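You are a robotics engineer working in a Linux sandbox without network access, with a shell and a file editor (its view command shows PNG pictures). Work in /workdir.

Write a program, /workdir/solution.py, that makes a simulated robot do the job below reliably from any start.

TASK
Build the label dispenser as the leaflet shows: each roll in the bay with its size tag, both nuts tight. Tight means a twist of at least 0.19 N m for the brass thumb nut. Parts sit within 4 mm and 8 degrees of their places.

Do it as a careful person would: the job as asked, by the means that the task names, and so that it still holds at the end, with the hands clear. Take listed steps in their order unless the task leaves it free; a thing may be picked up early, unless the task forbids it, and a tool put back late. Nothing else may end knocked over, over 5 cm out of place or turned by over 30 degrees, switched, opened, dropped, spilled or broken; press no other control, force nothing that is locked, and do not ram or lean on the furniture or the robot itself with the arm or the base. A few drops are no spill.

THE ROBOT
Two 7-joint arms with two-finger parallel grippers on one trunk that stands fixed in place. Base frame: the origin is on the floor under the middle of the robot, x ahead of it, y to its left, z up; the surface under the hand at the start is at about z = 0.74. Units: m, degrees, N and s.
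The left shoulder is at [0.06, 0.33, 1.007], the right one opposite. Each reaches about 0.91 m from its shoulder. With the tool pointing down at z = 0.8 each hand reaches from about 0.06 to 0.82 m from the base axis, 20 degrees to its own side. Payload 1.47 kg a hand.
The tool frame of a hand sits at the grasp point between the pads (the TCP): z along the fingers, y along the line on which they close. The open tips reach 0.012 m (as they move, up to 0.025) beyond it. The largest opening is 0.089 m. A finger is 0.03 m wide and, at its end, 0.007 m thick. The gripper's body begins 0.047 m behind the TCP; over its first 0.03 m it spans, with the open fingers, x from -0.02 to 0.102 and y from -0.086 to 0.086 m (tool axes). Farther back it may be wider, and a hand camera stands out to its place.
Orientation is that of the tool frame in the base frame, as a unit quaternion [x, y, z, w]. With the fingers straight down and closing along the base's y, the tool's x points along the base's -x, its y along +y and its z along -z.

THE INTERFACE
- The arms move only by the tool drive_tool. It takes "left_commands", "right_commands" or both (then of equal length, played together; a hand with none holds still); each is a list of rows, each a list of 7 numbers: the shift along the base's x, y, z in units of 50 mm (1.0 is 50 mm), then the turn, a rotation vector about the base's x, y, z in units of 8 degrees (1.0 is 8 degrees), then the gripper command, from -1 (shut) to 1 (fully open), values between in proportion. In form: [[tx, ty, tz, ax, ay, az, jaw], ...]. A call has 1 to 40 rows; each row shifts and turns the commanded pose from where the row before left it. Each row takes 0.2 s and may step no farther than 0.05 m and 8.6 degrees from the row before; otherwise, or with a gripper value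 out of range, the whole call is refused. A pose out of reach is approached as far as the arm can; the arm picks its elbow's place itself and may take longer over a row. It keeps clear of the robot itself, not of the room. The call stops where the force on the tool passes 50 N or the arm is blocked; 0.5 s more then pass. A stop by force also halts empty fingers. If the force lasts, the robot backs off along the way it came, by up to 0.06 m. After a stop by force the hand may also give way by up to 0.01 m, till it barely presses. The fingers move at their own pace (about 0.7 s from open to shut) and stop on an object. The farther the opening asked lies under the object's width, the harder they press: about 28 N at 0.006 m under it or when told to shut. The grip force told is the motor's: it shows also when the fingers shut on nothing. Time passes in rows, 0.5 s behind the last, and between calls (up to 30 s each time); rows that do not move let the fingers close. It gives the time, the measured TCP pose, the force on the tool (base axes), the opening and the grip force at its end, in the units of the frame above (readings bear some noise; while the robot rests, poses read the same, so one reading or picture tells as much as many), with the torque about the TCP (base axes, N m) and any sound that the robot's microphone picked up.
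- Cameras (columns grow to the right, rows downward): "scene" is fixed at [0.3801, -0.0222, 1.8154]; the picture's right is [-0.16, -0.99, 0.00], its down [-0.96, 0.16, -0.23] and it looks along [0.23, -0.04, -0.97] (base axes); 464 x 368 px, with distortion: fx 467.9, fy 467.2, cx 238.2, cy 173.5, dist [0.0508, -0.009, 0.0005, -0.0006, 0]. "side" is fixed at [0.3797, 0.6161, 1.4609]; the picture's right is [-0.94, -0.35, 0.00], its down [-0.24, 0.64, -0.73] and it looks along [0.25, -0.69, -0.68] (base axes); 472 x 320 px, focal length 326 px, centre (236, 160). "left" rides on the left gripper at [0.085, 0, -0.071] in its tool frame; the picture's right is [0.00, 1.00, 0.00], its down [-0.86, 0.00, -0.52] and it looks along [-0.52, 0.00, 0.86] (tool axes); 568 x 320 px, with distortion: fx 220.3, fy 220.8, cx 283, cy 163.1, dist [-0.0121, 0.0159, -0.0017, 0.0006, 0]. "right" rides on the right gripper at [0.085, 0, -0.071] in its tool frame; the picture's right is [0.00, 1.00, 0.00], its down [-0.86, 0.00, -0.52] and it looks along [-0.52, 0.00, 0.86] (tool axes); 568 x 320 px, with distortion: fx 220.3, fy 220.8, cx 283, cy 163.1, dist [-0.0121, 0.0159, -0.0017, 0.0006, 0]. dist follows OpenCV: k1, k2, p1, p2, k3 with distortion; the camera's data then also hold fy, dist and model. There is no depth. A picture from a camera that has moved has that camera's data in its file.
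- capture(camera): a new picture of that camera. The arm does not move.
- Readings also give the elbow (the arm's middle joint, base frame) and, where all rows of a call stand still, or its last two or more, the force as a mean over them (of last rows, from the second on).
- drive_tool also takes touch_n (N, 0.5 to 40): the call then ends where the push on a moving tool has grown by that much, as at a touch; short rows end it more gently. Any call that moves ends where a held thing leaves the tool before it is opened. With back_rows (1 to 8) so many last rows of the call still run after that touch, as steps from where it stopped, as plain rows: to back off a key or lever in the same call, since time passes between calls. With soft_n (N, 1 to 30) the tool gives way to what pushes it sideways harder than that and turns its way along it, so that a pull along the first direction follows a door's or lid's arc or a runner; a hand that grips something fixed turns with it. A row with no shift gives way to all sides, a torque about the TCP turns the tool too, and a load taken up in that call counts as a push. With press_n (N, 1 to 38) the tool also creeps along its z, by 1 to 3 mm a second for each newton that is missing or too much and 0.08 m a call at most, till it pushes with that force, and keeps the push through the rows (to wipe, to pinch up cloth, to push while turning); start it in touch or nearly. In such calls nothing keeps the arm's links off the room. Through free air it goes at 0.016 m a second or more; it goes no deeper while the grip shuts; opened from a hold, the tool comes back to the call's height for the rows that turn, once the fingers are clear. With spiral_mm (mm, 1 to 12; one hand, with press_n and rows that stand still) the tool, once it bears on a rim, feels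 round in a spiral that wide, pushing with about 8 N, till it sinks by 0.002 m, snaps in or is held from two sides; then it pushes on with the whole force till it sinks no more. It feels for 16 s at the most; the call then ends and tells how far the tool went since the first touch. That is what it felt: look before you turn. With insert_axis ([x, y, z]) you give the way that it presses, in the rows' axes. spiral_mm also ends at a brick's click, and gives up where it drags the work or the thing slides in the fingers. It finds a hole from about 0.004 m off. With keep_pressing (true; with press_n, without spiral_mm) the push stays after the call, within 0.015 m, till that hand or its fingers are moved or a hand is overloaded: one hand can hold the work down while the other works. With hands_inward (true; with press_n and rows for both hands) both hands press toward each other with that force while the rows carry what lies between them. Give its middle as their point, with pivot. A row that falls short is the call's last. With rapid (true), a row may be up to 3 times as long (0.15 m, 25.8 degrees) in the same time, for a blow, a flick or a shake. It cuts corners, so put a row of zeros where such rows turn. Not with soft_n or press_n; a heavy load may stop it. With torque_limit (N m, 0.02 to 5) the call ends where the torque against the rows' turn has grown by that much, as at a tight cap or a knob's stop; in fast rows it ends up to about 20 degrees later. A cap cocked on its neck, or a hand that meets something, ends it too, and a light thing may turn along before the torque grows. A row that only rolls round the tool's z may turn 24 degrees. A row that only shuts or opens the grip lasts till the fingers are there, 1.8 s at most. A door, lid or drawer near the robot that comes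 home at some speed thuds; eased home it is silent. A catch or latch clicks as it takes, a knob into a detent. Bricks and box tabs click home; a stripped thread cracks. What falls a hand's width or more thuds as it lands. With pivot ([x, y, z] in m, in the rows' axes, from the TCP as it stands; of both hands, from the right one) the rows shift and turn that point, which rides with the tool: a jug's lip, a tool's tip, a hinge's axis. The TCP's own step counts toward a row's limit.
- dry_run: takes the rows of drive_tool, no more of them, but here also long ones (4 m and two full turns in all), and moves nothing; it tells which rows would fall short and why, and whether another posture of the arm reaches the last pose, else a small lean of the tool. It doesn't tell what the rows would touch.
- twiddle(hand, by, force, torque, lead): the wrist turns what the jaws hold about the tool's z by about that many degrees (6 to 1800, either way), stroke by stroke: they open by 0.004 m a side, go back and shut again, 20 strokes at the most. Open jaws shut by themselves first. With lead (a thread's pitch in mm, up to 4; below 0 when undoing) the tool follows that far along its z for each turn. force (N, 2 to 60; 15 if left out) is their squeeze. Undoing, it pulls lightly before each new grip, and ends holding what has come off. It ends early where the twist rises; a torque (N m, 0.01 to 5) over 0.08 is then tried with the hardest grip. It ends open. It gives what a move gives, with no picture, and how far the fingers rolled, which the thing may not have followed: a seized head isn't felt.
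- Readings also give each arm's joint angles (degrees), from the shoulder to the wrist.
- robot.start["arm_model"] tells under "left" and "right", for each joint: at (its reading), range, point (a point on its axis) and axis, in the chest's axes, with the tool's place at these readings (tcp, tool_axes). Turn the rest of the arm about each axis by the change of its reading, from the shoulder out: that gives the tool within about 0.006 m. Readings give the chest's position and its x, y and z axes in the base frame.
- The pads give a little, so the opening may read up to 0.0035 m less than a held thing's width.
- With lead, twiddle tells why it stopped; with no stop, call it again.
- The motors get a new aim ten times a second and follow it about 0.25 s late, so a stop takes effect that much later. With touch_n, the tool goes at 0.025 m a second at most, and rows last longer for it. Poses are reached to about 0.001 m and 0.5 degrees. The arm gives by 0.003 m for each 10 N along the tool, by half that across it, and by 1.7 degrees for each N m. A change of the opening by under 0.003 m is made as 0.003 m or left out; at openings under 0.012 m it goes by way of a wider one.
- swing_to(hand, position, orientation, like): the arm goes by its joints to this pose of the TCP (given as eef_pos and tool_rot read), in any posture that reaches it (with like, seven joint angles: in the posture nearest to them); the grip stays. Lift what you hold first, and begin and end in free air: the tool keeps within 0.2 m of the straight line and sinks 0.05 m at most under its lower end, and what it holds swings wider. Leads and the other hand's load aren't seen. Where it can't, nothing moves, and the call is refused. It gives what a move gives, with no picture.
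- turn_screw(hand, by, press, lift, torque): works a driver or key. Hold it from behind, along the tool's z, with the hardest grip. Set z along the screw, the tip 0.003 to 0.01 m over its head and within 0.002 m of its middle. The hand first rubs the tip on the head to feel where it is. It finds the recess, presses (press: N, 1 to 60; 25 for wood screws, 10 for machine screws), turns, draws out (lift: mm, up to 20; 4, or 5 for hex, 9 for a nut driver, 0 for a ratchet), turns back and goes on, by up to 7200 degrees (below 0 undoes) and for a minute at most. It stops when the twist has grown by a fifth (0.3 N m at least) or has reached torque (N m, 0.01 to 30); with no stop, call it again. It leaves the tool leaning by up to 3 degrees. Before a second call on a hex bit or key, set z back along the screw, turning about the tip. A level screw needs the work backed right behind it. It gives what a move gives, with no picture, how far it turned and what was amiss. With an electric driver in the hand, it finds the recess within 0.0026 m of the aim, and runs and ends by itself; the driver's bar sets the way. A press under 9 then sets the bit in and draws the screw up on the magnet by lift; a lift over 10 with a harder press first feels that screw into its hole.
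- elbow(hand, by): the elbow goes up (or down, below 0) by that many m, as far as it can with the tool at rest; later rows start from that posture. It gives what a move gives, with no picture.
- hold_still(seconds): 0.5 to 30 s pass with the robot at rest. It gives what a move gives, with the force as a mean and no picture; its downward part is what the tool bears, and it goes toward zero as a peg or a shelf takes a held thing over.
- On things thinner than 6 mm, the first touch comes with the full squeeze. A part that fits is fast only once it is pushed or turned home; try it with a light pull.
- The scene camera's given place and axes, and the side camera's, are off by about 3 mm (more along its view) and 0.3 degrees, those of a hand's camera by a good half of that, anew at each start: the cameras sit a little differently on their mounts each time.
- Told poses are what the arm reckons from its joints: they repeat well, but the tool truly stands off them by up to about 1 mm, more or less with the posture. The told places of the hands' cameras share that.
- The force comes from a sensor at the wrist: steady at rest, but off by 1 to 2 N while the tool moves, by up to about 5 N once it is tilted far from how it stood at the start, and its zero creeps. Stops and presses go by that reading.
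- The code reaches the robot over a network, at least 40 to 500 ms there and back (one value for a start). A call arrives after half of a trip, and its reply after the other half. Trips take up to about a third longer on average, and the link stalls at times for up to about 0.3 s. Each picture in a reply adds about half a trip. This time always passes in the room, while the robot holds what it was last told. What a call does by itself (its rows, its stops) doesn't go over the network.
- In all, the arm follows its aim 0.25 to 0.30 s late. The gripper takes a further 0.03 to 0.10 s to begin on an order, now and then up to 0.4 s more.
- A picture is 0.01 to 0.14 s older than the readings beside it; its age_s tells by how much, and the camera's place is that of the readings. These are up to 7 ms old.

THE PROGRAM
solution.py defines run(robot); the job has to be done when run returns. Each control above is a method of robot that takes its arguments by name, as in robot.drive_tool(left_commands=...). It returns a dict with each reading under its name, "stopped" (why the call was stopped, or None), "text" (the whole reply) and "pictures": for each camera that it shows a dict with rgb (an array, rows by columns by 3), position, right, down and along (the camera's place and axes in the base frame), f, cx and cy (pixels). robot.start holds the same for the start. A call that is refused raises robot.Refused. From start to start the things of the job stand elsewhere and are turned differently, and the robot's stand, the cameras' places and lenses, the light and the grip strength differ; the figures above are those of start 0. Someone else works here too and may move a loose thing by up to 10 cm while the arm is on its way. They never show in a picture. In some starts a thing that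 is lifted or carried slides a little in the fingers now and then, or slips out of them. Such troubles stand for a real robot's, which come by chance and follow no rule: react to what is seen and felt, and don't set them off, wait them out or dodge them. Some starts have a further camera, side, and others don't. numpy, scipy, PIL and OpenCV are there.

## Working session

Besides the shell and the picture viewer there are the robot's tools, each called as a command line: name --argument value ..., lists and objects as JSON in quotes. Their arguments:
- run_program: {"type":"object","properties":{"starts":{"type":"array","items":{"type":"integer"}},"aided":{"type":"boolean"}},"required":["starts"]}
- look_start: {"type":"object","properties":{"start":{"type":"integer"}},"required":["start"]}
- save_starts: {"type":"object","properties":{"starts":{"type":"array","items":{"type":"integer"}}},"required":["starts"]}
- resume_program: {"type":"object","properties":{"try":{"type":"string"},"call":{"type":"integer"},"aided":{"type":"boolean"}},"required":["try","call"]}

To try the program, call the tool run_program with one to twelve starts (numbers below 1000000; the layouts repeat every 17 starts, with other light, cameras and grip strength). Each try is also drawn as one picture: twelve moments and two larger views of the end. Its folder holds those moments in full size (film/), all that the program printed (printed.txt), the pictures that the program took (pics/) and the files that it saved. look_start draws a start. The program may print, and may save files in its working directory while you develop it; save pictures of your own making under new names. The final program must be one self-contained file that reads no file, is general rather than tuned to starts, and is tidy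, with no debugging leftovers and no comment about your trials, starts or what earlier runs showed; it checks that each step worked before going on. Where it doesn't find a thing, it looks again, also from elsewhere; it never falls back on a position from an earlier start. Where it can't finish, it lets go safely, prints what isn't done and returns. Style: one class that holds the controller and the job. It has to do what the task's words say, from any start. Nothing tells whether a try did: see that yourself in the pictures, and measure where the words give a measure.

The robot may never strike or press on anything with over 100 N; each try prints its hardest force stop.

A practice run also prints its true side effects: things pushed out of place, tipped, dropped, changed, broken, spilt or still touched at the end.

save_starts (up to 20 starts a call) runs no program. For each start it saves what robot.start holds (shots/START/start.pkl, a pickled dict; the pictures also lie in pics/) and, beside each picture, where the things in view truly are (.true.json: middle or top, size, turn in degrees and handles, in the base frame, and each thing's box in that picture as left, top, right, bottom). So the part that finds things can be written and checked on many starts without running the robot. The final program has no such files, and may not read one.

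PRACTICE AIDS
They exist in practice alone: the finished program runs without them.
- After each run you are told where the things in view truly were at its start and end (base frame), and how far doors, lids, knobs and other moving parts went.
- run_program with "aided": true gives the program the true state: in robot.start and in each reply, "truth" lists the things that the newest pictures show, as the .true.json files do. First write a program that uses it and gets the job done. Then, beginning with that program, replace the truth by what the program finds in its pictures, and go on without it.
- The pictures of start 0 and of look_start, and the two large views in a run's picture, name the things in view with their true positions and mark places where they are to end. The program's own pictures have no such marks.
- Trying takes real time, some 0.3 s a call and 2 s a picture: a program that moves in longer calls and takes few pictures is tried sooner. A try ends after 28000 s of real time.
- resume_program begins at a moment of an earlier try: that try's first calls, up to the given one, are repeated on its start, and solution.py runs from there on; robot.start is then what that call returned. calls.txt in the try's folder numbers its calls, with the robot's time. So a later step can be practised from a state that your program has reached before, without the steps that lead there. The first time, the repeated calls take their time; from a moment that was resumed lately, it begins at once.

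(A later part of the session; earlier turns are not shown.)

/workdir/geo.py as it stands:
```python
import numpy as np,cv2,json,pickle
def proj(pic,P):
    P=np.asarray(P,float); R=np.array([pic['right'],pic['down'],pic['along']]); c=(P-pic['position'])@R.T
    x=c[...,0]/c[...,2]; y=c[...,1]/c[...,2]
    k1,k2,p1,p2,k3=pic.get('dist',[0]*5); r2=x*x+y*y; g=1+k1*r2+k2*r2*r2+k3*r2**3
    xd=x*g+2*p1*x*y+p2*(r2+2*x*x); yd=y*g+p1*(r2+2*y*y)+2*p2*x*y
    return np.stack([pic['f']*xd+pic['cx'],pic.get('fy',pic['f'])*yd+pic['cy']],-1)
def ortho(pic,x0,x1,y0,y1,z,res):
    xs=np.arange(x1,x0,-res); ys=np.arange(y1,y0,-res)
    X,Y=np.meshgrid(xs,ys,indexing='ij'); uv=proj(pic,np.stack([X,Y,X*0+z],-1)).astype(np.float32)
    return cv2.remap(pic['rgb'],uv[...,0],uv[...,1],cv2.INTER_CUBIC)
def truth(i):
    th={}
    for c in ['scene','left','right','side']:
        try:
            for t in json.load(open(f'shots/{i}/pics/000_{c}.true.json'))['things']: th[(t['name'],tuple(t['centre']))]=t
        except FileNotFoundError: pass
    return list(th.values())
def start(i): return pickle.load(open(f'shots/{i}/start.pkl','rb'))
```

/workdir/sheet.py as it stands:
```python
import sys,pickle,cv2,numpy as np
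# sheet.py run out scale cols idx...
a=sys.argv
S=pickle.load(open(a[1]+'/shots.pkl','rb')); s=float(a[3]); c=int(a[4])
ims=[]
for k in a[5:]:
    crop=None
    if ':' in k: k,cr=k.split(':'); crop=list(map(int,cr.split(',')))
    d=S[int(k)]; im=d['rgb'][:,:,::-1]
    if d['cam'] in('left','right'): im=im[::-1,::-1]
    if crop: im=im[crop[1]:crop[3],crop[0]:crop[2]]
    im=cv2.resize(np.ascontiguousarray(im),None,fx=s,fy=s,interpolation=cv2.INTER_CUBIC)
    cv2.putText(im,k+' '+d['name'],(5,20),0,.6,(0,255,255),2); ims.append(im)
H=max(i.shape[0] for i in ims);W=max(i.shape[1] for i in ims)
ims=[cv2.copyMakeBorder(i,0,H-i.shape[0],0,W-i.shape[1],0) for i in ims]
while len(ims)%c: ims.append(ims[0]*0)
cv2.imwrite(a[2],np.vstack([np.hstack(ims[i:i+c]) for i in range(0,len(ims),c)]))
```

```bash
cd /workdir; ls runs; tail -22 runs/*_start0/printed.txt | cut -c1-200
```

```text
002_start15
003_start5
005_start0
right t 31.4 err [-0.3  0.   0.6] [-0.2 -0.  -0.1] F [-0.5, 0.1, -0.1] T [-0.01, -0.07, 0.0] w 0.0888 0.1 q [20.0, 19.3, -31.5, 98.1, 10.8, 65.6, -104.4] []
right t 33.2 err [ 0.6  0.9 -0.4] [0.4 0.1 0. ] F [0.3, 0.1, -0.5] T [0.01, 0.04, 0.02] w 0.0888 0.0 q [-0.4, 31.5, -28.3, 88.9, 33.7, 75.6, -128.5] []
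right t 35.2 err [-1.2  0.2  0.2] [-0.4 -0.2 -0.1] F [0.0, 0.5, 0.1] T [-0.07, -0.01, 0.01] w 0.0888 0.2 q [17.3, 12.8, -35.4, 129.5, 10.9, 40.2, -115.7] []
right t 38.7 err [-0.3  0.2  0.2] [-0.3  0.1 -0.1] F [-0.1, 0.0, -0.1] T [0.01, -0.02, 0.0] w 0.0888 0.0 q [36.7, -10.4, -17.3, 130.4, -3.8, 59.8, -158.3] []
right t 40.6 err [ 0.4 -0.1 -0.4] [0.2 0.1 0.1] F [-0.3, 0.0, 0.0] T [0.0, -0.05, -0.01] w 0.0888 0.1 q [46.5, 11.0, -15.3, 106.8, 3.5, 62.6, -150.3] []
right t 42.5 err [0.  0.1 0. ] [ 0.1  0.  -0. ] F [-0.3, 0.3, 0.0] T [-0.04, -0.05, -0.01] w 0.0888 0.0 q [46.5, 11.0, -15.2, 106.8, 3.6, 62.6, -150.2] []
right t 44.9 err [0. 0. 0.] [0. 0. 0.] F [-0.4, 0.3, -0.1] T [-0.04, -0.05, 0.0] w 0.07 0.0 q [46.5, 11.0, -15.2, 106.8, 3.6, 62.6, -150.2] []
right t 47.4 err [0. 0. 0.] [0. 0. 0.] F [-0.3, 0.1, 0.0] T [-0.01, -0.04, 0.0] w 0.05 0.0 q [46.5, 11.0, -15.2, 106.8, 3.6, 62.6, -150.2] []
right t 50.0 err [0. 0. 0.] [0. 0. 0.] F [-0.3, 0.1, 0.1] T [-0.02, -0.04, 0.0] w 0.03 0.1 q [46.5, 11.0, -15.2, 106.8, 3.6, 62.6, -150.2] []
right t 52.3 err [0. 0. 0.] [0. 0. 0.] F [-0.3, 0.2, -0.1] T [-0.02, -0.05, 0.0] w 0.0148 0.0 q [46.5, 11.0, -15.2, 106.8, 3.6, 62.6, -150.2] []
right t 54.7 err [0. 0. 0.] [0. 0. 0.] F [-0.3, 0.2, 0.0] T [-0.03, -0.04, -0.01] w 0.0 22.6 q [46.5, 11.0, -15.2, 106.8, 3.6, 62.6, -150.2] []
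right t 58.3 err [ 0.8 -0.2 -0.1] [0.1 0.1 0.2] F [-0.3, 0.1, 0.0] T [-0.02, -0.05, -0.01] w 0.0888 0.0 q [50.7, 11.4, -19.9, 106.5, 4.5, 62.8, -60.9] []
left t 60.4 err [0.1 0.  0.1] [0.1 0.  0. ] F [-0.3, -0.2, 0.5] T [0.03, -0.05, -0.01] w 0.0888 0.1 q [54.6, -16.5, -40.2, 132.8, -12.2, 60.6, -158.3] []
left t 65.8 err [ 0.8  0.6 -0.6] [-0.  -0.2  0.1] F [-0.2, 0.1, 0.1] T [-0.02, -0.04, -0.01] w 0.0888 0.1 q [39.0, -0.8, -24.9, 124.3, -0.5, 56.2, 14.4] []
left t 68.1 err [-34.1  62.9 -56.9] [ 1.2 -5.7 -5.4] F [0.0, -0.3, -0.2] T [0.04, 0.01, -0.01] w 0.0888 0.0 q [26.5, 51.6, -17.2, 21.2, 23.7, 119.1, 38.4] []
every row is in reach
left t 71.7 err [-1.   0.5  0.8] [-0.1 -0.1 -0.1] F [-0.1, 0.0, 0.2] T [0.0, -0.04, 0.0] w 0.0888 0.0 q [45.5, -15.3, -31.9, 133.2, -9.2, 60.0, 109.0] []
left t 73.8 err [ 0.8 -0.1  0.3] [-0.1  0.2  0.2] F [-0.3, -0.4, 0.2] T [0.06, -0.03, 0.01] w 0.0888 0.0 q [56.3, -4.0, -36.3, 112.0, 34.6, 62.8, 96.2] []
right t 76.4 err [-0.1  0.1  0. ] [0. 0. 0.] F [-0.4, 0.3, 0.1] T [-0.05, -0.05, 0.0] w 0.05 0.2 q [50.7, 11.4, -19.8, 106.6, 4.4, 62.8, -61.0] []
right t 78.7 err [0. 0. 0.] [0. 0. 0.] F [-0.3, 0.2, 0.1] T [-0.03, -0.04, 0.0] w 0.026 0.0 q [50.7, 11.4, -19.8, 106.6, 4.4, 62.8, -61.0] []
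right t 81.1 err [0. 0. 0.] [0. 0. 0.] F [-0.3, 0.2, 0.0] T [-0.02, -0.04, 0.0] w 0.0 22.5 q [50.7, 11.4, -19.8, 106.6, 4.4, 62.8, -61.0] []
right t 84.6 err [ 0.2 -0.7 -0.8] [-0.1 -0.1  0. ] F [0.0, 0.5, 0.0] T [-0.07, 0.01, 0.0] w 0.03 0.1 q [41.4, 10.8, -9.7, 106.9, 1.8, 62.5, -148.9] []
```

```bash
cd /workdir; python3 sheet.py runs/005_start0 v/a.png 1.6 2 7 9 10 11 22 24
```

```text
(no output)
```

View /workdir/v/a.png

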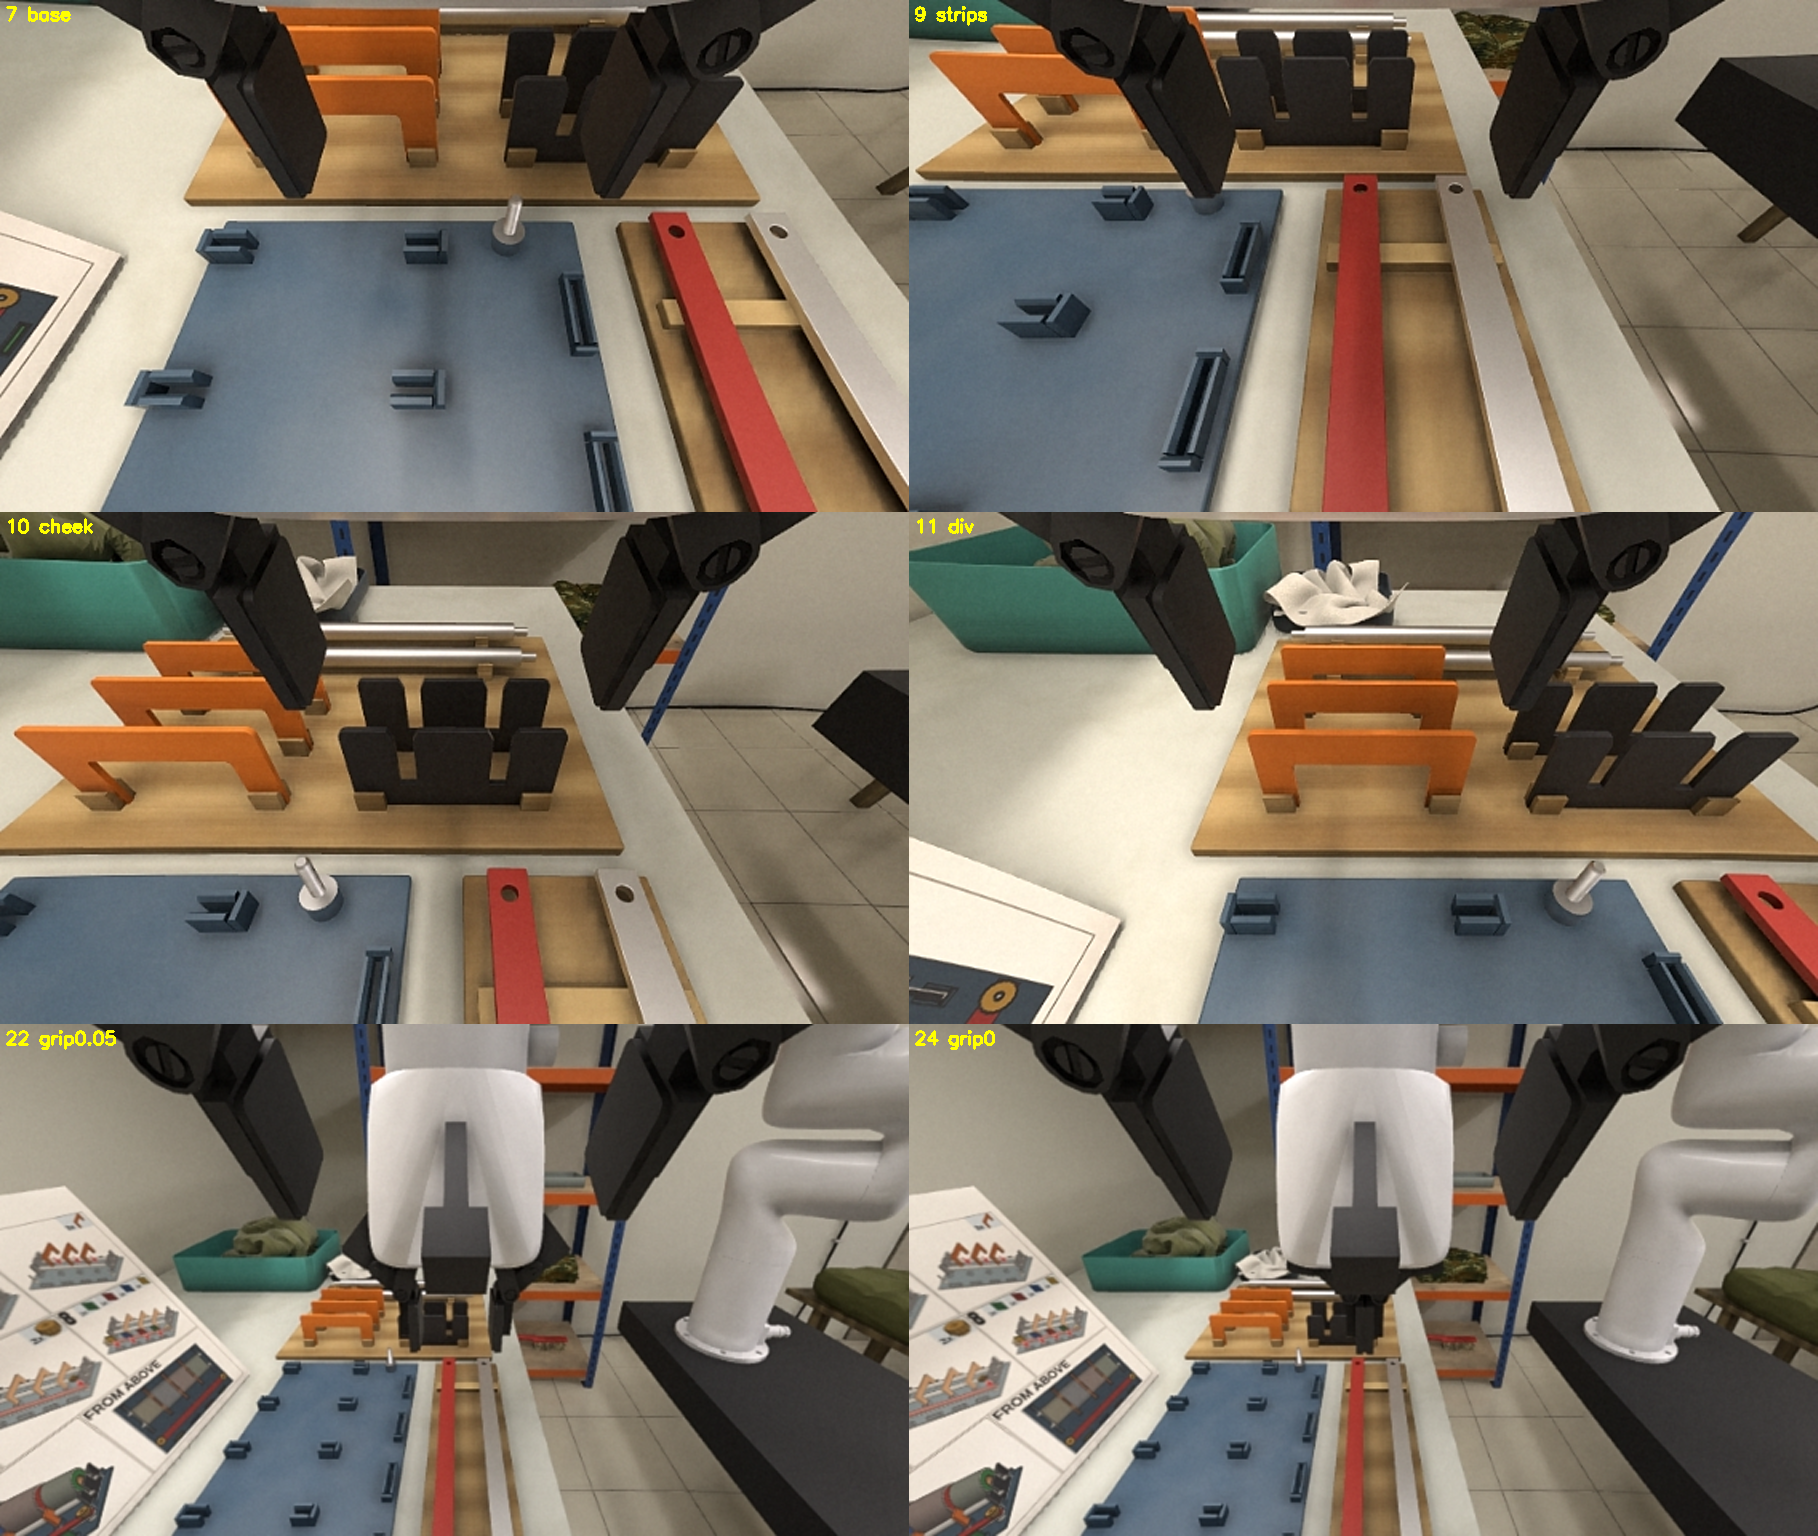

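```bash
cd /workdir; python3 -c "
from geo import *
from scipy.spatial.transform import Rotation as Rot
np.set_printoptions(suppress=True,precision=2,linewidth=200)
for i in range(0,8):
  d=start(i)
  for h in ['left','right']:
    R=Rot.from_quat(d[h+'_tool_rot']).as_matrix(); p=d['pictures'][h]
    print(i,h,R.T@(p['position']-d[h+'_eef_pos'])*1000, R.T@p['along']*1000,R.T@p['right']*1000,p['cx'],p['cy'],p['dist'])
S=pickle.load(open('runs/005_start0/shots.pkl','rb'))
for p in S[:14]:
    d=p['st'];h=p['cam'];R=Rot.from_quat(d[h+'_tool_rot']).as_matrix()
    print(h,R.T@(p['position']-d[h+'_eef_pos'])*1000, R.T@p['along']*1000,R.T@p['right']*1000,p['age_s'],p['rgb'].mean((0,1)))
"
python3 sheet.py runs/005_start0 v/a.png 5 2 7:220,200,320,280 7:330,150,420,240 9:140,200,230,310 10:160,200,240,280 2:110,120,200,200 4:230,120,340,230
```

```text
0 left [ 85.56  -0.3  -70.27] [-516.59    0.3   856.23] [   1.5 1000.     0.5] 283.0 163.1 [-0.01  0.02 -0.    0.    0.  ]
0 right [ 84.96   1.47 -71.27] [-516.59   -0.08  856.24] [   1.8 1000.     1.2] 283.0 163.1 [-0.01  0.02 -0.    0.    0.  ]
1 left [ 85.3   0.4 -70. ] [-517.7   -0.3  855.6] [   0.  1000.     0.4] 283.0 163.1 [-0.01  0.02 -0.    0.    0.  ]
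1 right [ 83.96  -0.87 -71.37] [-516.79   -0.16  856.14] [   0.3 1000.     0.3] 283.0 163.1 [-0.01  0.02 -0.    0.    0.  ]
2 left [ 84.7   -0.03 -70.2 ] [-516.      0.17  856.6 ] [  -1.5 1000.    -0.9] 283.0 163.1 [-0.01  0.02 -0.    0.    0.  ]
2 right [ 85.7   -0.83 -71.1 ] [-516.4     0.47  856.3 ] [  -1.8 1000.    -1.6] 283.0 163.1 [-0.01  0.02 -0.    0.    0.  ]
3 left [ 85.14   0.54 -69.93] [-517.91   -3.31  855.46] [  -0.6 1000.     3.5] 283.0 163.1 [-0.01  0.02 -0.    0.    0.  ]
3 right [ 83.8  -1.  -71.4] [-517.7   -1.6  855.6] [  -0.1 1000.     1.7] 283.0 163.1 [-0.01  0.02 -0.    0.    0.  ]
4 left [ 85.3   -0.34 -70.1 ] [-516.4     1.41  856.4 ] [   1.5 1000.    -0.8] 283.0 163.1 [-0.01  0.02 -0.    0.    0.  ]
4 right [ 84.86   1.2  -71.37] [-516.29    1.2   856.43] [   2.1 1000.    -0.1] 283.0 163.1 [-0.01  0.02 -0.    0.    0.  ]
5 left [ 84.9   0.3 -70.2] [-516.9    0.7  856.1] [  -0.2 1000.    -1. ] 283.0 163.1 [-0.01  0.02 -0.    0.    0.  ]
5 right [ 85.3   -1.44 -71.  ] [-516.2     1.61  856.4 ] [   0.5 1000.    -1.6] 283.0 163.1 [-0.01  0.02 -0.    0.    0.  ]
6 left [ 85.2    0.44 -70.1 ] [-517.7     0.19  855.6 ] [  -0.5 1000.    -0.5] 283.0 163.1 [-0.01  0.02 -0.    0.    0.  ]
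6 right [ 83.96  -0.96 -71.17] [-516.49   -0.41  856.34] [  -1.  1000.    -0.2] 283.0 163.1 [-0.01  0.02 -0.    0.    0.  ]
7 left [ 84.9    0.07 -70.2 ] [-518.7    -1.14  855.  ] [  -0.6 1000.     0.9] 283.0 163.1 [-0.01  0.02 -0.    0.    0.  ]
7 right [ 85.9  -0.1 -71.1] [-518.    -1.   855.4] [   1.1 1000.     1.8] 283.0 163.1 [-0.01  0.02 -0.    0.    0.  ]Traceback (most recent call last):
  File "<string>", line 12, in <module>
    d=p['st'];h=p['cam'];R=Rot.from_quat(d[h+'_tool_rot']).as_matrix()
                                         ~^^^^^^^^^^^^^^^
KeyError: 'right_tool_rot'
```

View /workdir/v/a.png

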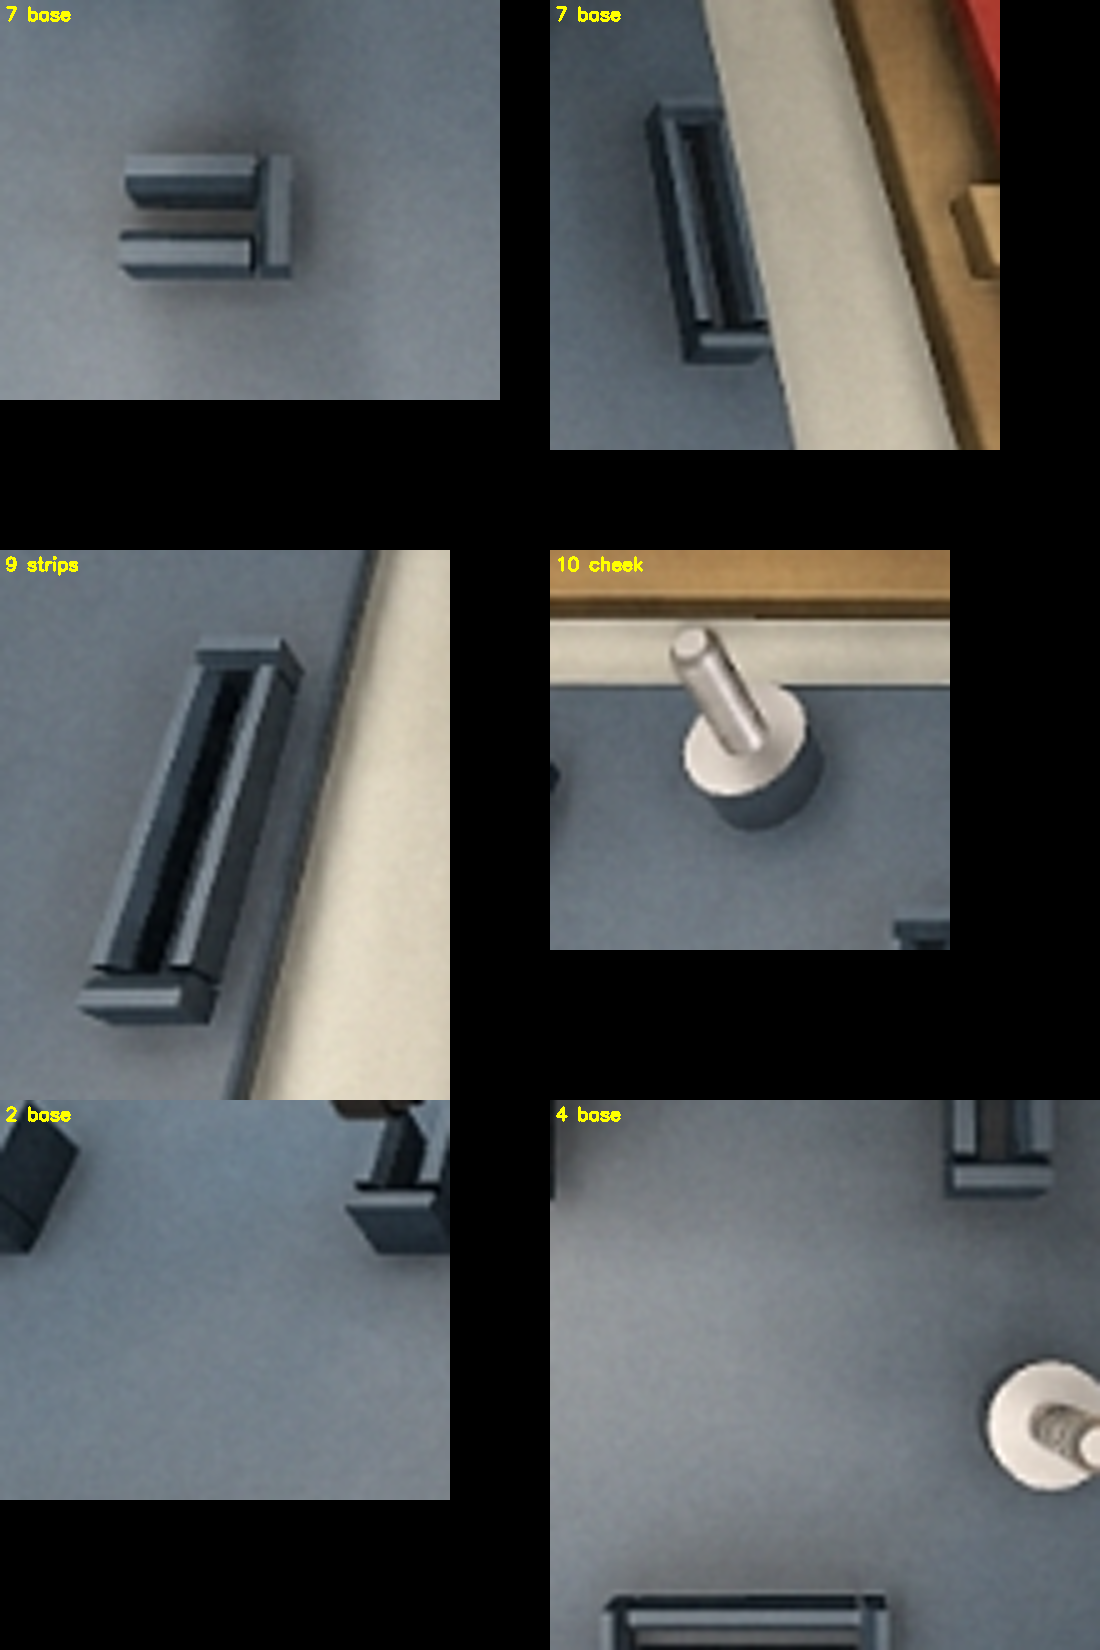

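```bash
cd /workdir; mkdir -p src; cat > src/a_geom.py <<'E'
from types import SimpleNamespace as Record

import cv2
import numpy as np
from scipy.spatial.transform import Rotation

MM = 1e-3
DEG = np.pi / 180
X, Y, Z = np.eye(3)


# ---------------------------------------------------------------- poses

def turn(axis, degrees):
    """Rotation matrix about a unit axis."""
    return cv2.Rodrigues(np.asarray(axis, float) * degrees * DEG)[0]


def pose(position=(0, 0, 0), rotation=None):
    T = np.eye(4)
    T[:3, 3] = position
    if rotation is not None:
        T[:3, :3] = rotation
    return T


def inverse(T):
    return pose(-T[:3, :3].T @ T[:3, 3], T[:3, :3].T)


def apply(T, points):
    return np.asarray(points) @ T[:3, :3].T + T[:3, 3]


def twist(x):
    """Pose from a shift (m) and a rotation vector (rad)."""
    return pose(x[:3], cv2.Rodrigues(np.array(x[3:6], float))[0])


def nudged(T, x):
    """T shifted by x[:3] and turned about its own origin by x[3:], both in the outer frame."""
    return pose(T[:3, 3] + x[:3], cv2.Rodrigues(np.array(x[3:6], float))[0] @ T[:3, :3])


def shifted(T, shift):
    return pose(T[:3, 3] + shift, T[:3, :3])


def gap(A, B):
    """Shift and rotation vector that take pose A to pose B."""
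    return np.r_[B[:3, 3] - A[:3, 3], Rotation.from_matrix(B[:3, :3] @ A[:3, :3].T).as_rotvec()]


def unit(v):
    return v / np.maximum(np.linalg.norm(v, axis=-1, keepdims=True), 1e-12)


def angle(a, b):
    return np.arccos(np.clip(unit(np.asarray(a, float)) @ unit(np.asarray(b, float)), -1, 1)) / DEG


# ---------------------------------------------------------------- solid models (given in mm)

def prism(axis, outline, low, high):
    """Convex piece: an outline in the two other coordinates, drawn out along an axis."""
    outline = np.asarray(outline, float) * MM
    others = [i for i in range(3) if i != axis]
    ends = np.zeros((2, len(outline), 3))
    ends[:, :, others] = outline
    ends[:, :, axis] = np.array([[low], [high]]) * MM
    along = np.eye(3)[axis]
    normals = unit(np.cross(np.roll(ends[0], -1, 0) - ends[0], along))
    normals *= np.sign(((ends[0] - ends[0].mean(0)) * normals).sum(1))[:, None]
    planes = np.vstack([np.c_[normals, (normals * ends[0]).sum(1)],
                        np.r_[-along, -low * MM], np.r_[along, high * MM]])
    lines = [(a, b) for ring in ends for a, b in zip(ring, np.roll(ring, -1, 0))]
    return Record(planes=planes, lines=lines + list(zip(*ends)), ends=ends, round=None)


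def box(x, y, z):
    return prism(2, [(x[0], y[0]), (x[1], y[0]), (x[1], y[1]), (x[0], y[1])], *z)


def cylinder(axis, radius, low, high, centre=(0, 0)):
    a = np.arange(20) * np.pi / 10
    piece = prism(axis, np.c_[np.cos(a), np.sin(a)] * radius + centre, low, high)
    piece.lines = []
    piece.round = Record(ends=piece.ends.mean(1), radius=radius * MM, axis=axis)
    return piece


def circle(axis, centre, radius, step):
    """Points and tangents of a circle about a coordinate axis."""
    n = max(16, int(2 * np.pi * radius / step))
    a = (np.arange(n) + .5)[:, None] * 2 * np.pi / n
    u, v = np.delete(np.eye(3), axis, 0)
    return centre + radius * (np.cos(a) * u + np.sin(a) * v), np.cos(a) * v - np.sin(a) * u


def spaced(a, b, step):
    n = max(1, int(round(np.linalg.norm(b - a) / step)))
    return a + (b - a) * (np.arange(n)[:, None] + .5) / n


def depth(model, points):
    """How far points lie outside a model; below zero inside. Never more than the true distance."""
    heights = points @ model.planes[:, :3].T - model.planes[:, 3]
    return np.maximum.reduceat(heights, model.first, 1).min(1)


def solid(pieces, holes=(), step=3.):
    """A union of convex pieces, with sample points on its edges and faces.

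    holes: (axis, centre, radius) of rims that show in pictures only."""
    step *= MM
    model = Record(planes=np.vstack([p.planes for p in pieces]), step=step,
                   first=np.cumsum([0] + [len(p.planes) for p in pieces[:-1]]),
                   rounds=[p.round for p in pieces if p.round],
                   corners=np.vstack([p.ends.reshape(-1, 3) for p in pieces]))
    points, tangents, skin, normals = [], [], [], []
    for piece in pieces:
        for a, b in piece.lines:
            if np.linalg.norm(b - a) > .6 * step:
                points.append(spaced(a, b, step))
                tangents.append(np.tile(unit(b - a), (len(points[-1]), 1)))
        for end in piece.round.ends if piece.round else ():
            p, t = circle(piece.round.axis, end, piece.round.radius, step)
            points.append(p)
            tangents.append(t)
        low, high = piece.ends
        for a, b, plane in zip(low, np.roll(low, -1, 0), piece.planes):
            side = spaced(a, b, 1.5 * step)[:, None] + spaced(0 * a, high[0] - low[0], 1.5 * step)
            skin.append(side.reshape(-1, 3))
            normals.append(np.tile(plane[:3], (len(skin[-1]), 1)))
        for ring, plane in zip(piece.ends, piece.planes[-2:]):
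            ticks = [spaced(*np.array([[a], [b]]), 1.5 * step)[:, 0] for a, b in zip(ring.min(0), ring.max(0))]
            grid = np.stack(np.meshgrid(*ticks), -1).reshape(-1, 3)
            skin.append(grid[(grid @ piece.planes[:-2, :3].T < piece.planes[:-2, 3]).all(1)])
            normals.append(np.tile(plane[:3], (len(skin[-1]), 1)))
    points, tangents, skin, normals = map(np.vstack, (points, tangents, skin, normals))

    # Seams between flush pieces are no edges: exactly half of a small ring round them is inside.
    u = unit(np.cross(tangents, np.eye(3)[np.abs(tangents).argmin(1)]))
    v = np.cross(tangents, u)
    inside = sum(depth(model, points + .3 * MM * (np.cos(a) * u + np.sin(a) * v)) < 1e-9
                 for a in (np.arange(16) + .5) * np.pi / 8)
    keep = (inside != 8) & (inside < 15)
    rims = [circle(axis, np.array(centre) * MM, radius * MM, step / 2) for axis, centre, radius in holes]
    model.points = np.vstack([points[keep]] + [p for p, _ in rims])
    model.tangents = np.vstack([tangents[keep]] + [t for _, t in rims])
    bare = depth(model, skin + .3 * MM * normals) > 0
    for axis, centre, radius in holes:
        bare &= np.linalg.norm(skin - np.array(centre) * MM, axis=1) > (radius + 1) * MM
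    model.skin, model.normals = skin[bare], normals[bare]
    model.radius = np.linalg.norm(model.corners, axis=1).max()
    return model


def contour(model, eye):
    """Edge points and tangents of a model, with the sides of its cylinders as seen from eye."""
    points, tangents = [model.points], [model.tangents]
    for c in model.rounds:
        axis = np.eye(3)[c.axis]
        out = (eye - c.ends[0]) * (1 - axis)
        ratio = c.radius / max(np.linalg.norm(out), 1e-9)
        if ratio < .9:
            for sign in (-1, 1):
                rim = c.radius * (ratio * unit(out) + sign * np.sqrt(1 - ratio ** 2) * np.cross(axis, unit(out)))
                points.append(spaced(*c.ends, model.step) + rim)
                tangents.append(np.tile(axis, (len(points[-1]), 1)))
    return np.vstack(points), np.vstack(tangents)


def blocked(model, eye, points, grow=-.15 * MM):
    """Which lines of sight from eye to points pass through the model, grown by a margin."""
    rays = points - eye
    along = np.clip(-(rays @ eye) / (rays ** 2).sum(1), 0, 1)
    near = np.linalg.norm(eye + along[:, None] * rays, axis=1) < model.radius + 2 * abs(grow)
    result = np.zeros(len(points), bool)
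    if near.any():
        rate = rays[near] @ model.planes[:, :3].T
        rate[np.abs(rate) < 1e-12] = 1e-12
        t = (model.planes[:, 3] + grow - model.planes[:, :3] @ eye) / rate
        enter = np.maximum.reduceat(np.where(rate < 0, t, 0), model.first, 1)
        leave = np.minimum.reduceat(np.where(rate > 0, t, 1), model.first, 1)
        result[near] = (np.maximum(enter, 0) < np.minimum(leave, 1)).any(1)
    return result
E
cat > src/c_vision.py <<'E'


# ---------------------------------------------------------------- pictures

def camera_pose(picture):
    axes = np.array([picture['right'], picture['down'], picture['along']], float).T
    return pose(picture['position'], Rotation.from_matrix(axes).as_matrix())


def make_view(picture):
    """A picture with its lens, its told pose and its colour gradients."""
    rgb = np.asarray(picture['rgb'], np.float32)
    tone = cv2.GaussianBlur(np.log(rgb + 25), (0, 0), .6)
    tone = cv2.transform(tone, np.array([[.33, .34, .33], [1., -1., 0], [.5, .5, -1.]], np.float32))
    return Record(rgb=rgb, told=camera_pose(picture), pose=camera_pose(picture), hand=None, blockers=[],
                  focal=np.array([picture['f'], picture.get('fy', picture['f'])]),
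                  centre=np.array([picture['cx'], picture['cy']]),
                  dist=np.asarray(picture.get('dist', np.zeros(5)), float),
                  size=np.array(rgb.shape[1::-1]),
                  slope=[cv2.Sobel(tone, cv2.CV_32F, *d, scale=1 / 8) for d in ((1, 0), (0, 1))])


def project(view, points):
    """Pixels of points given in the camera's frame; far outside the picture if they are not in front."""
    z = points[..., 2]
    x, y = points[..., 0] / np.maximum(z, 1e-3), points[..., 1] / np.maximum(z, 1e-3)
    k1, k2, p1, p2, k3 = view.dist
    r2 = np.minimum(x * x + y * y, 4.)
    gain = 1 + r2 * (k1 + r2 * (k2 + r2 * k3))
    pixels = np.stack([x * gain + 2 * p1 * x * y + p2 * (r2 + 2 * x * x),
                       y * gain + p1 * (r2 + 2 * y * y) + 2 * p2 * x * y], -1) * view.focal + view.centre
    return np.where((z > .01)[..., None], np.clip(pixels, -9999, 9999), -9999)


def in_picture(view, pixels, border=3):
    return ((pixels >= border) & (pixels <= view.size - 1 - border)).all(-1)


def sample(image, pixels):
    """Bilinear values of an image at an array of pixels."""
    flat = pixels.reshape(-1, 2).astype(np.float32)
    rows = max(1, -(-len(flat) // 4096))
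    grid = np.resize(flat, (rows * min(4096, max(1, len(flat))), 2)).reshape(rows, -1, 2)
    values = cv2.remap(image, grid, None, cv2.INTER_LINEAR, borderMode=cv2.BORDER_REPLICATE)
    return values.reshape(grid.shape[0] * grid.shape[1], -1)[:len(flat)].reshape(pixels.shape[:-1] + image.shape[2:])


def in_sight(view, points, others):
    """Which points (base frame) the picture shows, given (model, pose, margin) of what may hide them."""
    seen = in_picture(view, project(view, apply(inverse(view.pose), points)))
    for model, T, grow in list(others) + view.blockers:
        back = inverse(T)
        seen[seen] = ~blocked(model, apply(back, view.pose[:3, 3]), apply(back, points[seen]), grow)
    return seen


def visible_edges(view, model, T, others=()):
    """The model's edge points and tangents (its own frame) that a view shows."""
    eye = apply(inverse(T), view.pose[:3, 3])
    points, tangents = contour(model, eye)
    keep = np.linalg.norm(np.cross(unit(points - eye), tangents), axis=1) > .25
    keep[keep] = in_sight(view, apply(T, points[keep]), [(model, T, -.15 * MM), *others])
    return points[keep], tangents[keep]


def edge_lines(view, T, points, tangents):
    """Pixels and picture normals of edge points; T (one or many) takes them into the camera's frame."""
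    R, p = np.swapaxes(T[..., :3, :3], -1, -2), T[..., None, :3, 3]
    pixels = project(view, points @ R + p)
    along = unit(project(view, (points + .5 * MM * tangents) @ R + p) - pixels)
    return pixels, along[..., ::-1] * [-1, 1]


def contrast(view, pixels, normals):
    """Colour gradient along the normals."""
    return sample(view.slope[0], pixels) * normals[..., :1] + sample(view.slope[1], pixels) * normals[..., 1:]


def match_edges(view, pixels, normals, reach):
    """Offset of the likeliest picture edge along each normal, and a weight for it."""
    steps = np.arange(-np.ceil(2 * reach + 1), np.ceil(2 * reach + 1) + .1, .5)
    line = pixels[:, None] + steps[:, None] * normals[:, None]
    side = 1.2 * normals[:, None, ::-1] * [1, -1]
    profile = np.linalg.norm(sum(contrast(view, line + k * side, normals[:, None]) for k in (-1, 0, 1)) / 3, axis=2)
    left, mid, right = profile[:, :-2], profile[:, 1:-1], profile[:, 2:]
    offsets = steps[1:-1] + .25 * (left - right) / np.minimum(left - 2 * mid + right, -1e-9)
    strength = mid ** 2 / (mid ** 2 + .05 ** 2) * ((mid > left) & (mid >= right) & (mid > .012))
    best = (strength * np.exp(-.5 * (steps[1:-1] / reach) ** 2)).argmax(1)
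    rows = np.arange(len(pixels))
    weight = strength[rows, best] * in_picture(view, pixels)
    return np.where(weight > 0, offsets[rows, best], 0), weight


def align(terms, transforms, spread, reaches=(2.5, 2, 1.5, 1.2, 1, .8, .7, .7)):
    """Robust Gauss-Newton fit of model edges to picture edges.

    terms: (view, points, tangents); transforms(x) gives each term's camera-from-model pose;
    spread: prior standard deviations of x about zero. Returns x, its covariance, and for
    each term the share of points that found their edge."""
    spread = np.asarray(spread, float)
    x = np.zeros(len(spread))
    for reach in reaches:
        now = transforms(x)
        moved = [transforms(x + d) for d in np.diag(spread * 1e-3)]
        H, g, support = np.eye(len(x)), -x / spread, []
        for k, (view, points, tangents) in enumerate(terms):
            if not len(points):
                support.append(0.)
                continue
            pixels, normals = edge_lines(view, now[k], points, tangents)
            offset, weight = match_edges(view, pixels, normals, reach)
            support.append(np.mean((weight > .15) & (np.abs(offset) < 1)))
            J = np.zeros((len(points), len(x)))
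            for j, other in enumerate(moved):
                if not np.array_equal(other[k], now[k]):
                    J[:, j] = ((project(view, apply(other[k], points)) - pixels) * normals).sum(1) * 1e3
            weight = weight / (1 + (offset / reach) ** 2) ** 2
            H += J.T @ (J * weight[:, None])
            g += J.T @ (offset * weight)
        x = x + np.linalg.solve(H, g) * spread
    return x, np.linalg.inv(H) * np.outer(spread, spread), support
E
cat > dev.py <<'E'
import pickle,glob,sys
for _f in sorted(glob.glob('/workdir/src/[a-y]_*.py')): exec(compile(open(_f).read(),_f,'exec'))
np.set_printoptions(suppress=True,precision=2,linewidth=200)
def load(run):
    V=[]
    for d in pickle.load(open(run+'/shots.pkl','rb')):
        v=make_view(d); v.d=d; v.name=d.get('name',''); v.hand=d['cam'] if d['cam'] in('left','right') else None; V.append(v)
    return V
def draw(v,items,s=3,crop=None,others=(),flip=True,gain=1.,col=None):
    im=np.clip(v.rgb*gain,0,255).astype(np.uint8)[:,:,::-1]
    im=cv2.resize(np.ascontiguousarray(im),None,fx=s,fy=s,interpolation=cv2.INTER_CUBIC); allp=[]
    for k,(m,T) in enumerate(items):
        p,t=visible_edges(v,m,T,others)
        if not len(p): continue
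        uv=project(v,apply(inverse(v.pose)@T,p)); allp.append(uv)
        for u in (uv+.5)*s-.5: cv2.circle(im,(int(u[0]*16),int(u[1]*16)),14,col or [(0,255,0),(255,0,255),(0,255,255),(255,255,0)][k%4],-1,cv2.LINE_AA,4)
    if crop is not None:
        if isinstance(crop,tuple) and len(crop)==3:
            c=project(v,apply(inverse(v.pose),crop[0])); w,h=crop[1:]
            x0=int(np.clip(c[0]-w/2,0,v.size[0]-w)); y0=int(np.clip(c[1]-h/2,0,v.size[1]-h)); crop=(x0,y0,x0+w,y0+h)
        im=im[int(crop[1]*s):int(crop[3]*s),int(crop[0]*s):int(crop[2]*s)]
    return np.ascontiguousarray(im[::-1,::-1]) if flip and v.hand else im
def tile(ims,c,out='v/a.png'):
    H=max(i.shape[0] for i in ims);W=max(i.shape[1] for i in ims)
    ims=[cv2.copyMakeBorder(i,0,H-i.shape[0],0,W-i.shape[1],0) for i in ims]
    while len(ims)%c: ims.append(ims[0]*0)
    cv2.imwrite(out,np.vstack([np.hstack(ims[i:i+c]) for i in range(0,len(ims),c)]))
def rect(v,o,a,b,ra,rb,s=6,gain=1.,g=10):
    """plane rectification: o origin (m), axes a (right), b (up), ranges in mm, s px/mm, with grid ticks"""
    A,B=np.meshgrid(np.arange(ra[0],ra[1],1/s),np.arange(rb[1],rb[0],-1/s))
    P=np.array(o)+(A[...,None]*a+B[...,None]*b)*MM
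    uv=project(v,apply(inverse(v.pose),P)).astype(np.float32)
    im=np.clip(cv2.remap(v.rgb,uv,None,cv2.INTER_CUBIC)*gain,0,255).astype(np.uint8)[:,:,::-1].copy()
    for i in range(-(-ra[0]//g)*g,ra[1],g):
        cv2.putText(im,str(i),(int((i-ra[0])*s),10),0,.35,(0,255,0))
        for j in range(-(-rb[0]//g)*g,rb[1],g):
            cv2.drawMarker(im,(int((i-ra[0])*s),int((rb[1]-j)*s)),(0,255,0),0,5)
    for j in range(-(-rb[0]//g)*g,rb[1],g): cv2.putText(im,str(j),(0,int((rb[1]-j)*s)),0,.35,(0,255,0))
    return im
E
cat > t1.py <<'E'
from dev import *
V=load('runs/005_start0'); B=pose([.65,-.1,.74])
W=V[:12]
fing=solid([box((-20,20),(s*60-18,s*60+18),(-60,15)) for s in(-1,1)])
MOUNT=pose([.085,0,-.071],np.array([[0,1,0],[-.856,0,-.517],[-.517,0,.856]]).T)
for v in V: v.blockers=[(fing,v.pose@inverse(MOUNT),0)]
for th in (4,5,6,7,8):
    m=solid([box((-95,95),(-155,155),(0,th))]); 
    terms=[]
    for v in W:
        p,t=visible_edges(v,m,B); terms.append((v,p,t))
    def tr(x): return [inverse(v.told@twist(x[:6])@twist(np.r_[x[6+3*i:9+3*i],0,0,0]))@B for i,v in enumerate(W)]
    x,C,s=align(terms,tr,[2e-3]*3+[3e-3]*3+[1e-4]*3*len(W),(4,3,3,2,2,1.5,1,1,.7,.7,.7))
    print(th,x[:6]*1000,np.array(s),np.mean(s),np.std(x[6:])*1000)
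E
python3 t1.py
```

```text
4 [-2.22  1.38  0.64  6.18  0.34 -0.24] [0.88 0.63 0.42 1.   1.   0.84 0.96 0.52 0.88 0.69 0.93 0.95] 0.8084406231599436 0.06586611636969686
5 [-2.22  1.64 -0.29  5.54  0.34 -0.22] [0.8  0.66 0.42 1.   1.   0.7  0.92 0.52 0.87 0.65 0.94 0.78] 0.7713791359261734 0.05872681491461141
6 [-1.75  1.73 -1.56  4.24 -1.19 -0.8 ] [0.76 0.67 0.6  1.   1.   0.8  0.88 0.51 0.9  0.25 0.9  0.37] 0.720660389386606 0.06721560523944517
7 [-1.46  1.84 -2.82  4.27 -1.88 -1.79] [0.71 0.56 0.65 1.   1.   0.53 0.81 0.52 0.9  0.3  0.33 0.37] 0.6407751687142293 0.06167898402764492
8 [-1.52  1.77 -4.01  3.61 -1.73 -1.25] [0.71 0.48 0.64 1.   1.   0.53 0.53 0.52 0.9  0.29 0.3  0.52] 0.6180624939330848 0.05515071987373091
```

```bash
cd /workdir; cat > t1.py <<'E'
from dev import *
V=load('runs/005_start0'); B=pose([.65,-.1,.74])
x=np.array([-2.22,1.38,.64,6.18,.34,-.24])*1e-3
for v in V[:20]: v.pose=v.told@twist(x)
o=B[:3,3]
tile([rect(V[10],[.535,-.298,.748],-X,Z,(-65,65),(-8,62),6,2.2),rect(V[11],[.685,-.298,.748],-X,Z,(-65,65),(-8,62),6),
 rect(V[5],o+[0,0,.018],-Y,X,(90,220),(-200,-110),6),rect(V[4],o+[0,0,.016],-Y,X,(40,170),(-100,10),6,1.3),
 rect(V[13],[.61,-.445,.764],-X,Z,(90,160),(-20,20),8),rect(V[10],o+[0,-.14,0],-X,Z,(-10,100),(-5,55),7,1.2)],2)
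E
python3 t1.py
```

```text
(no output)
```

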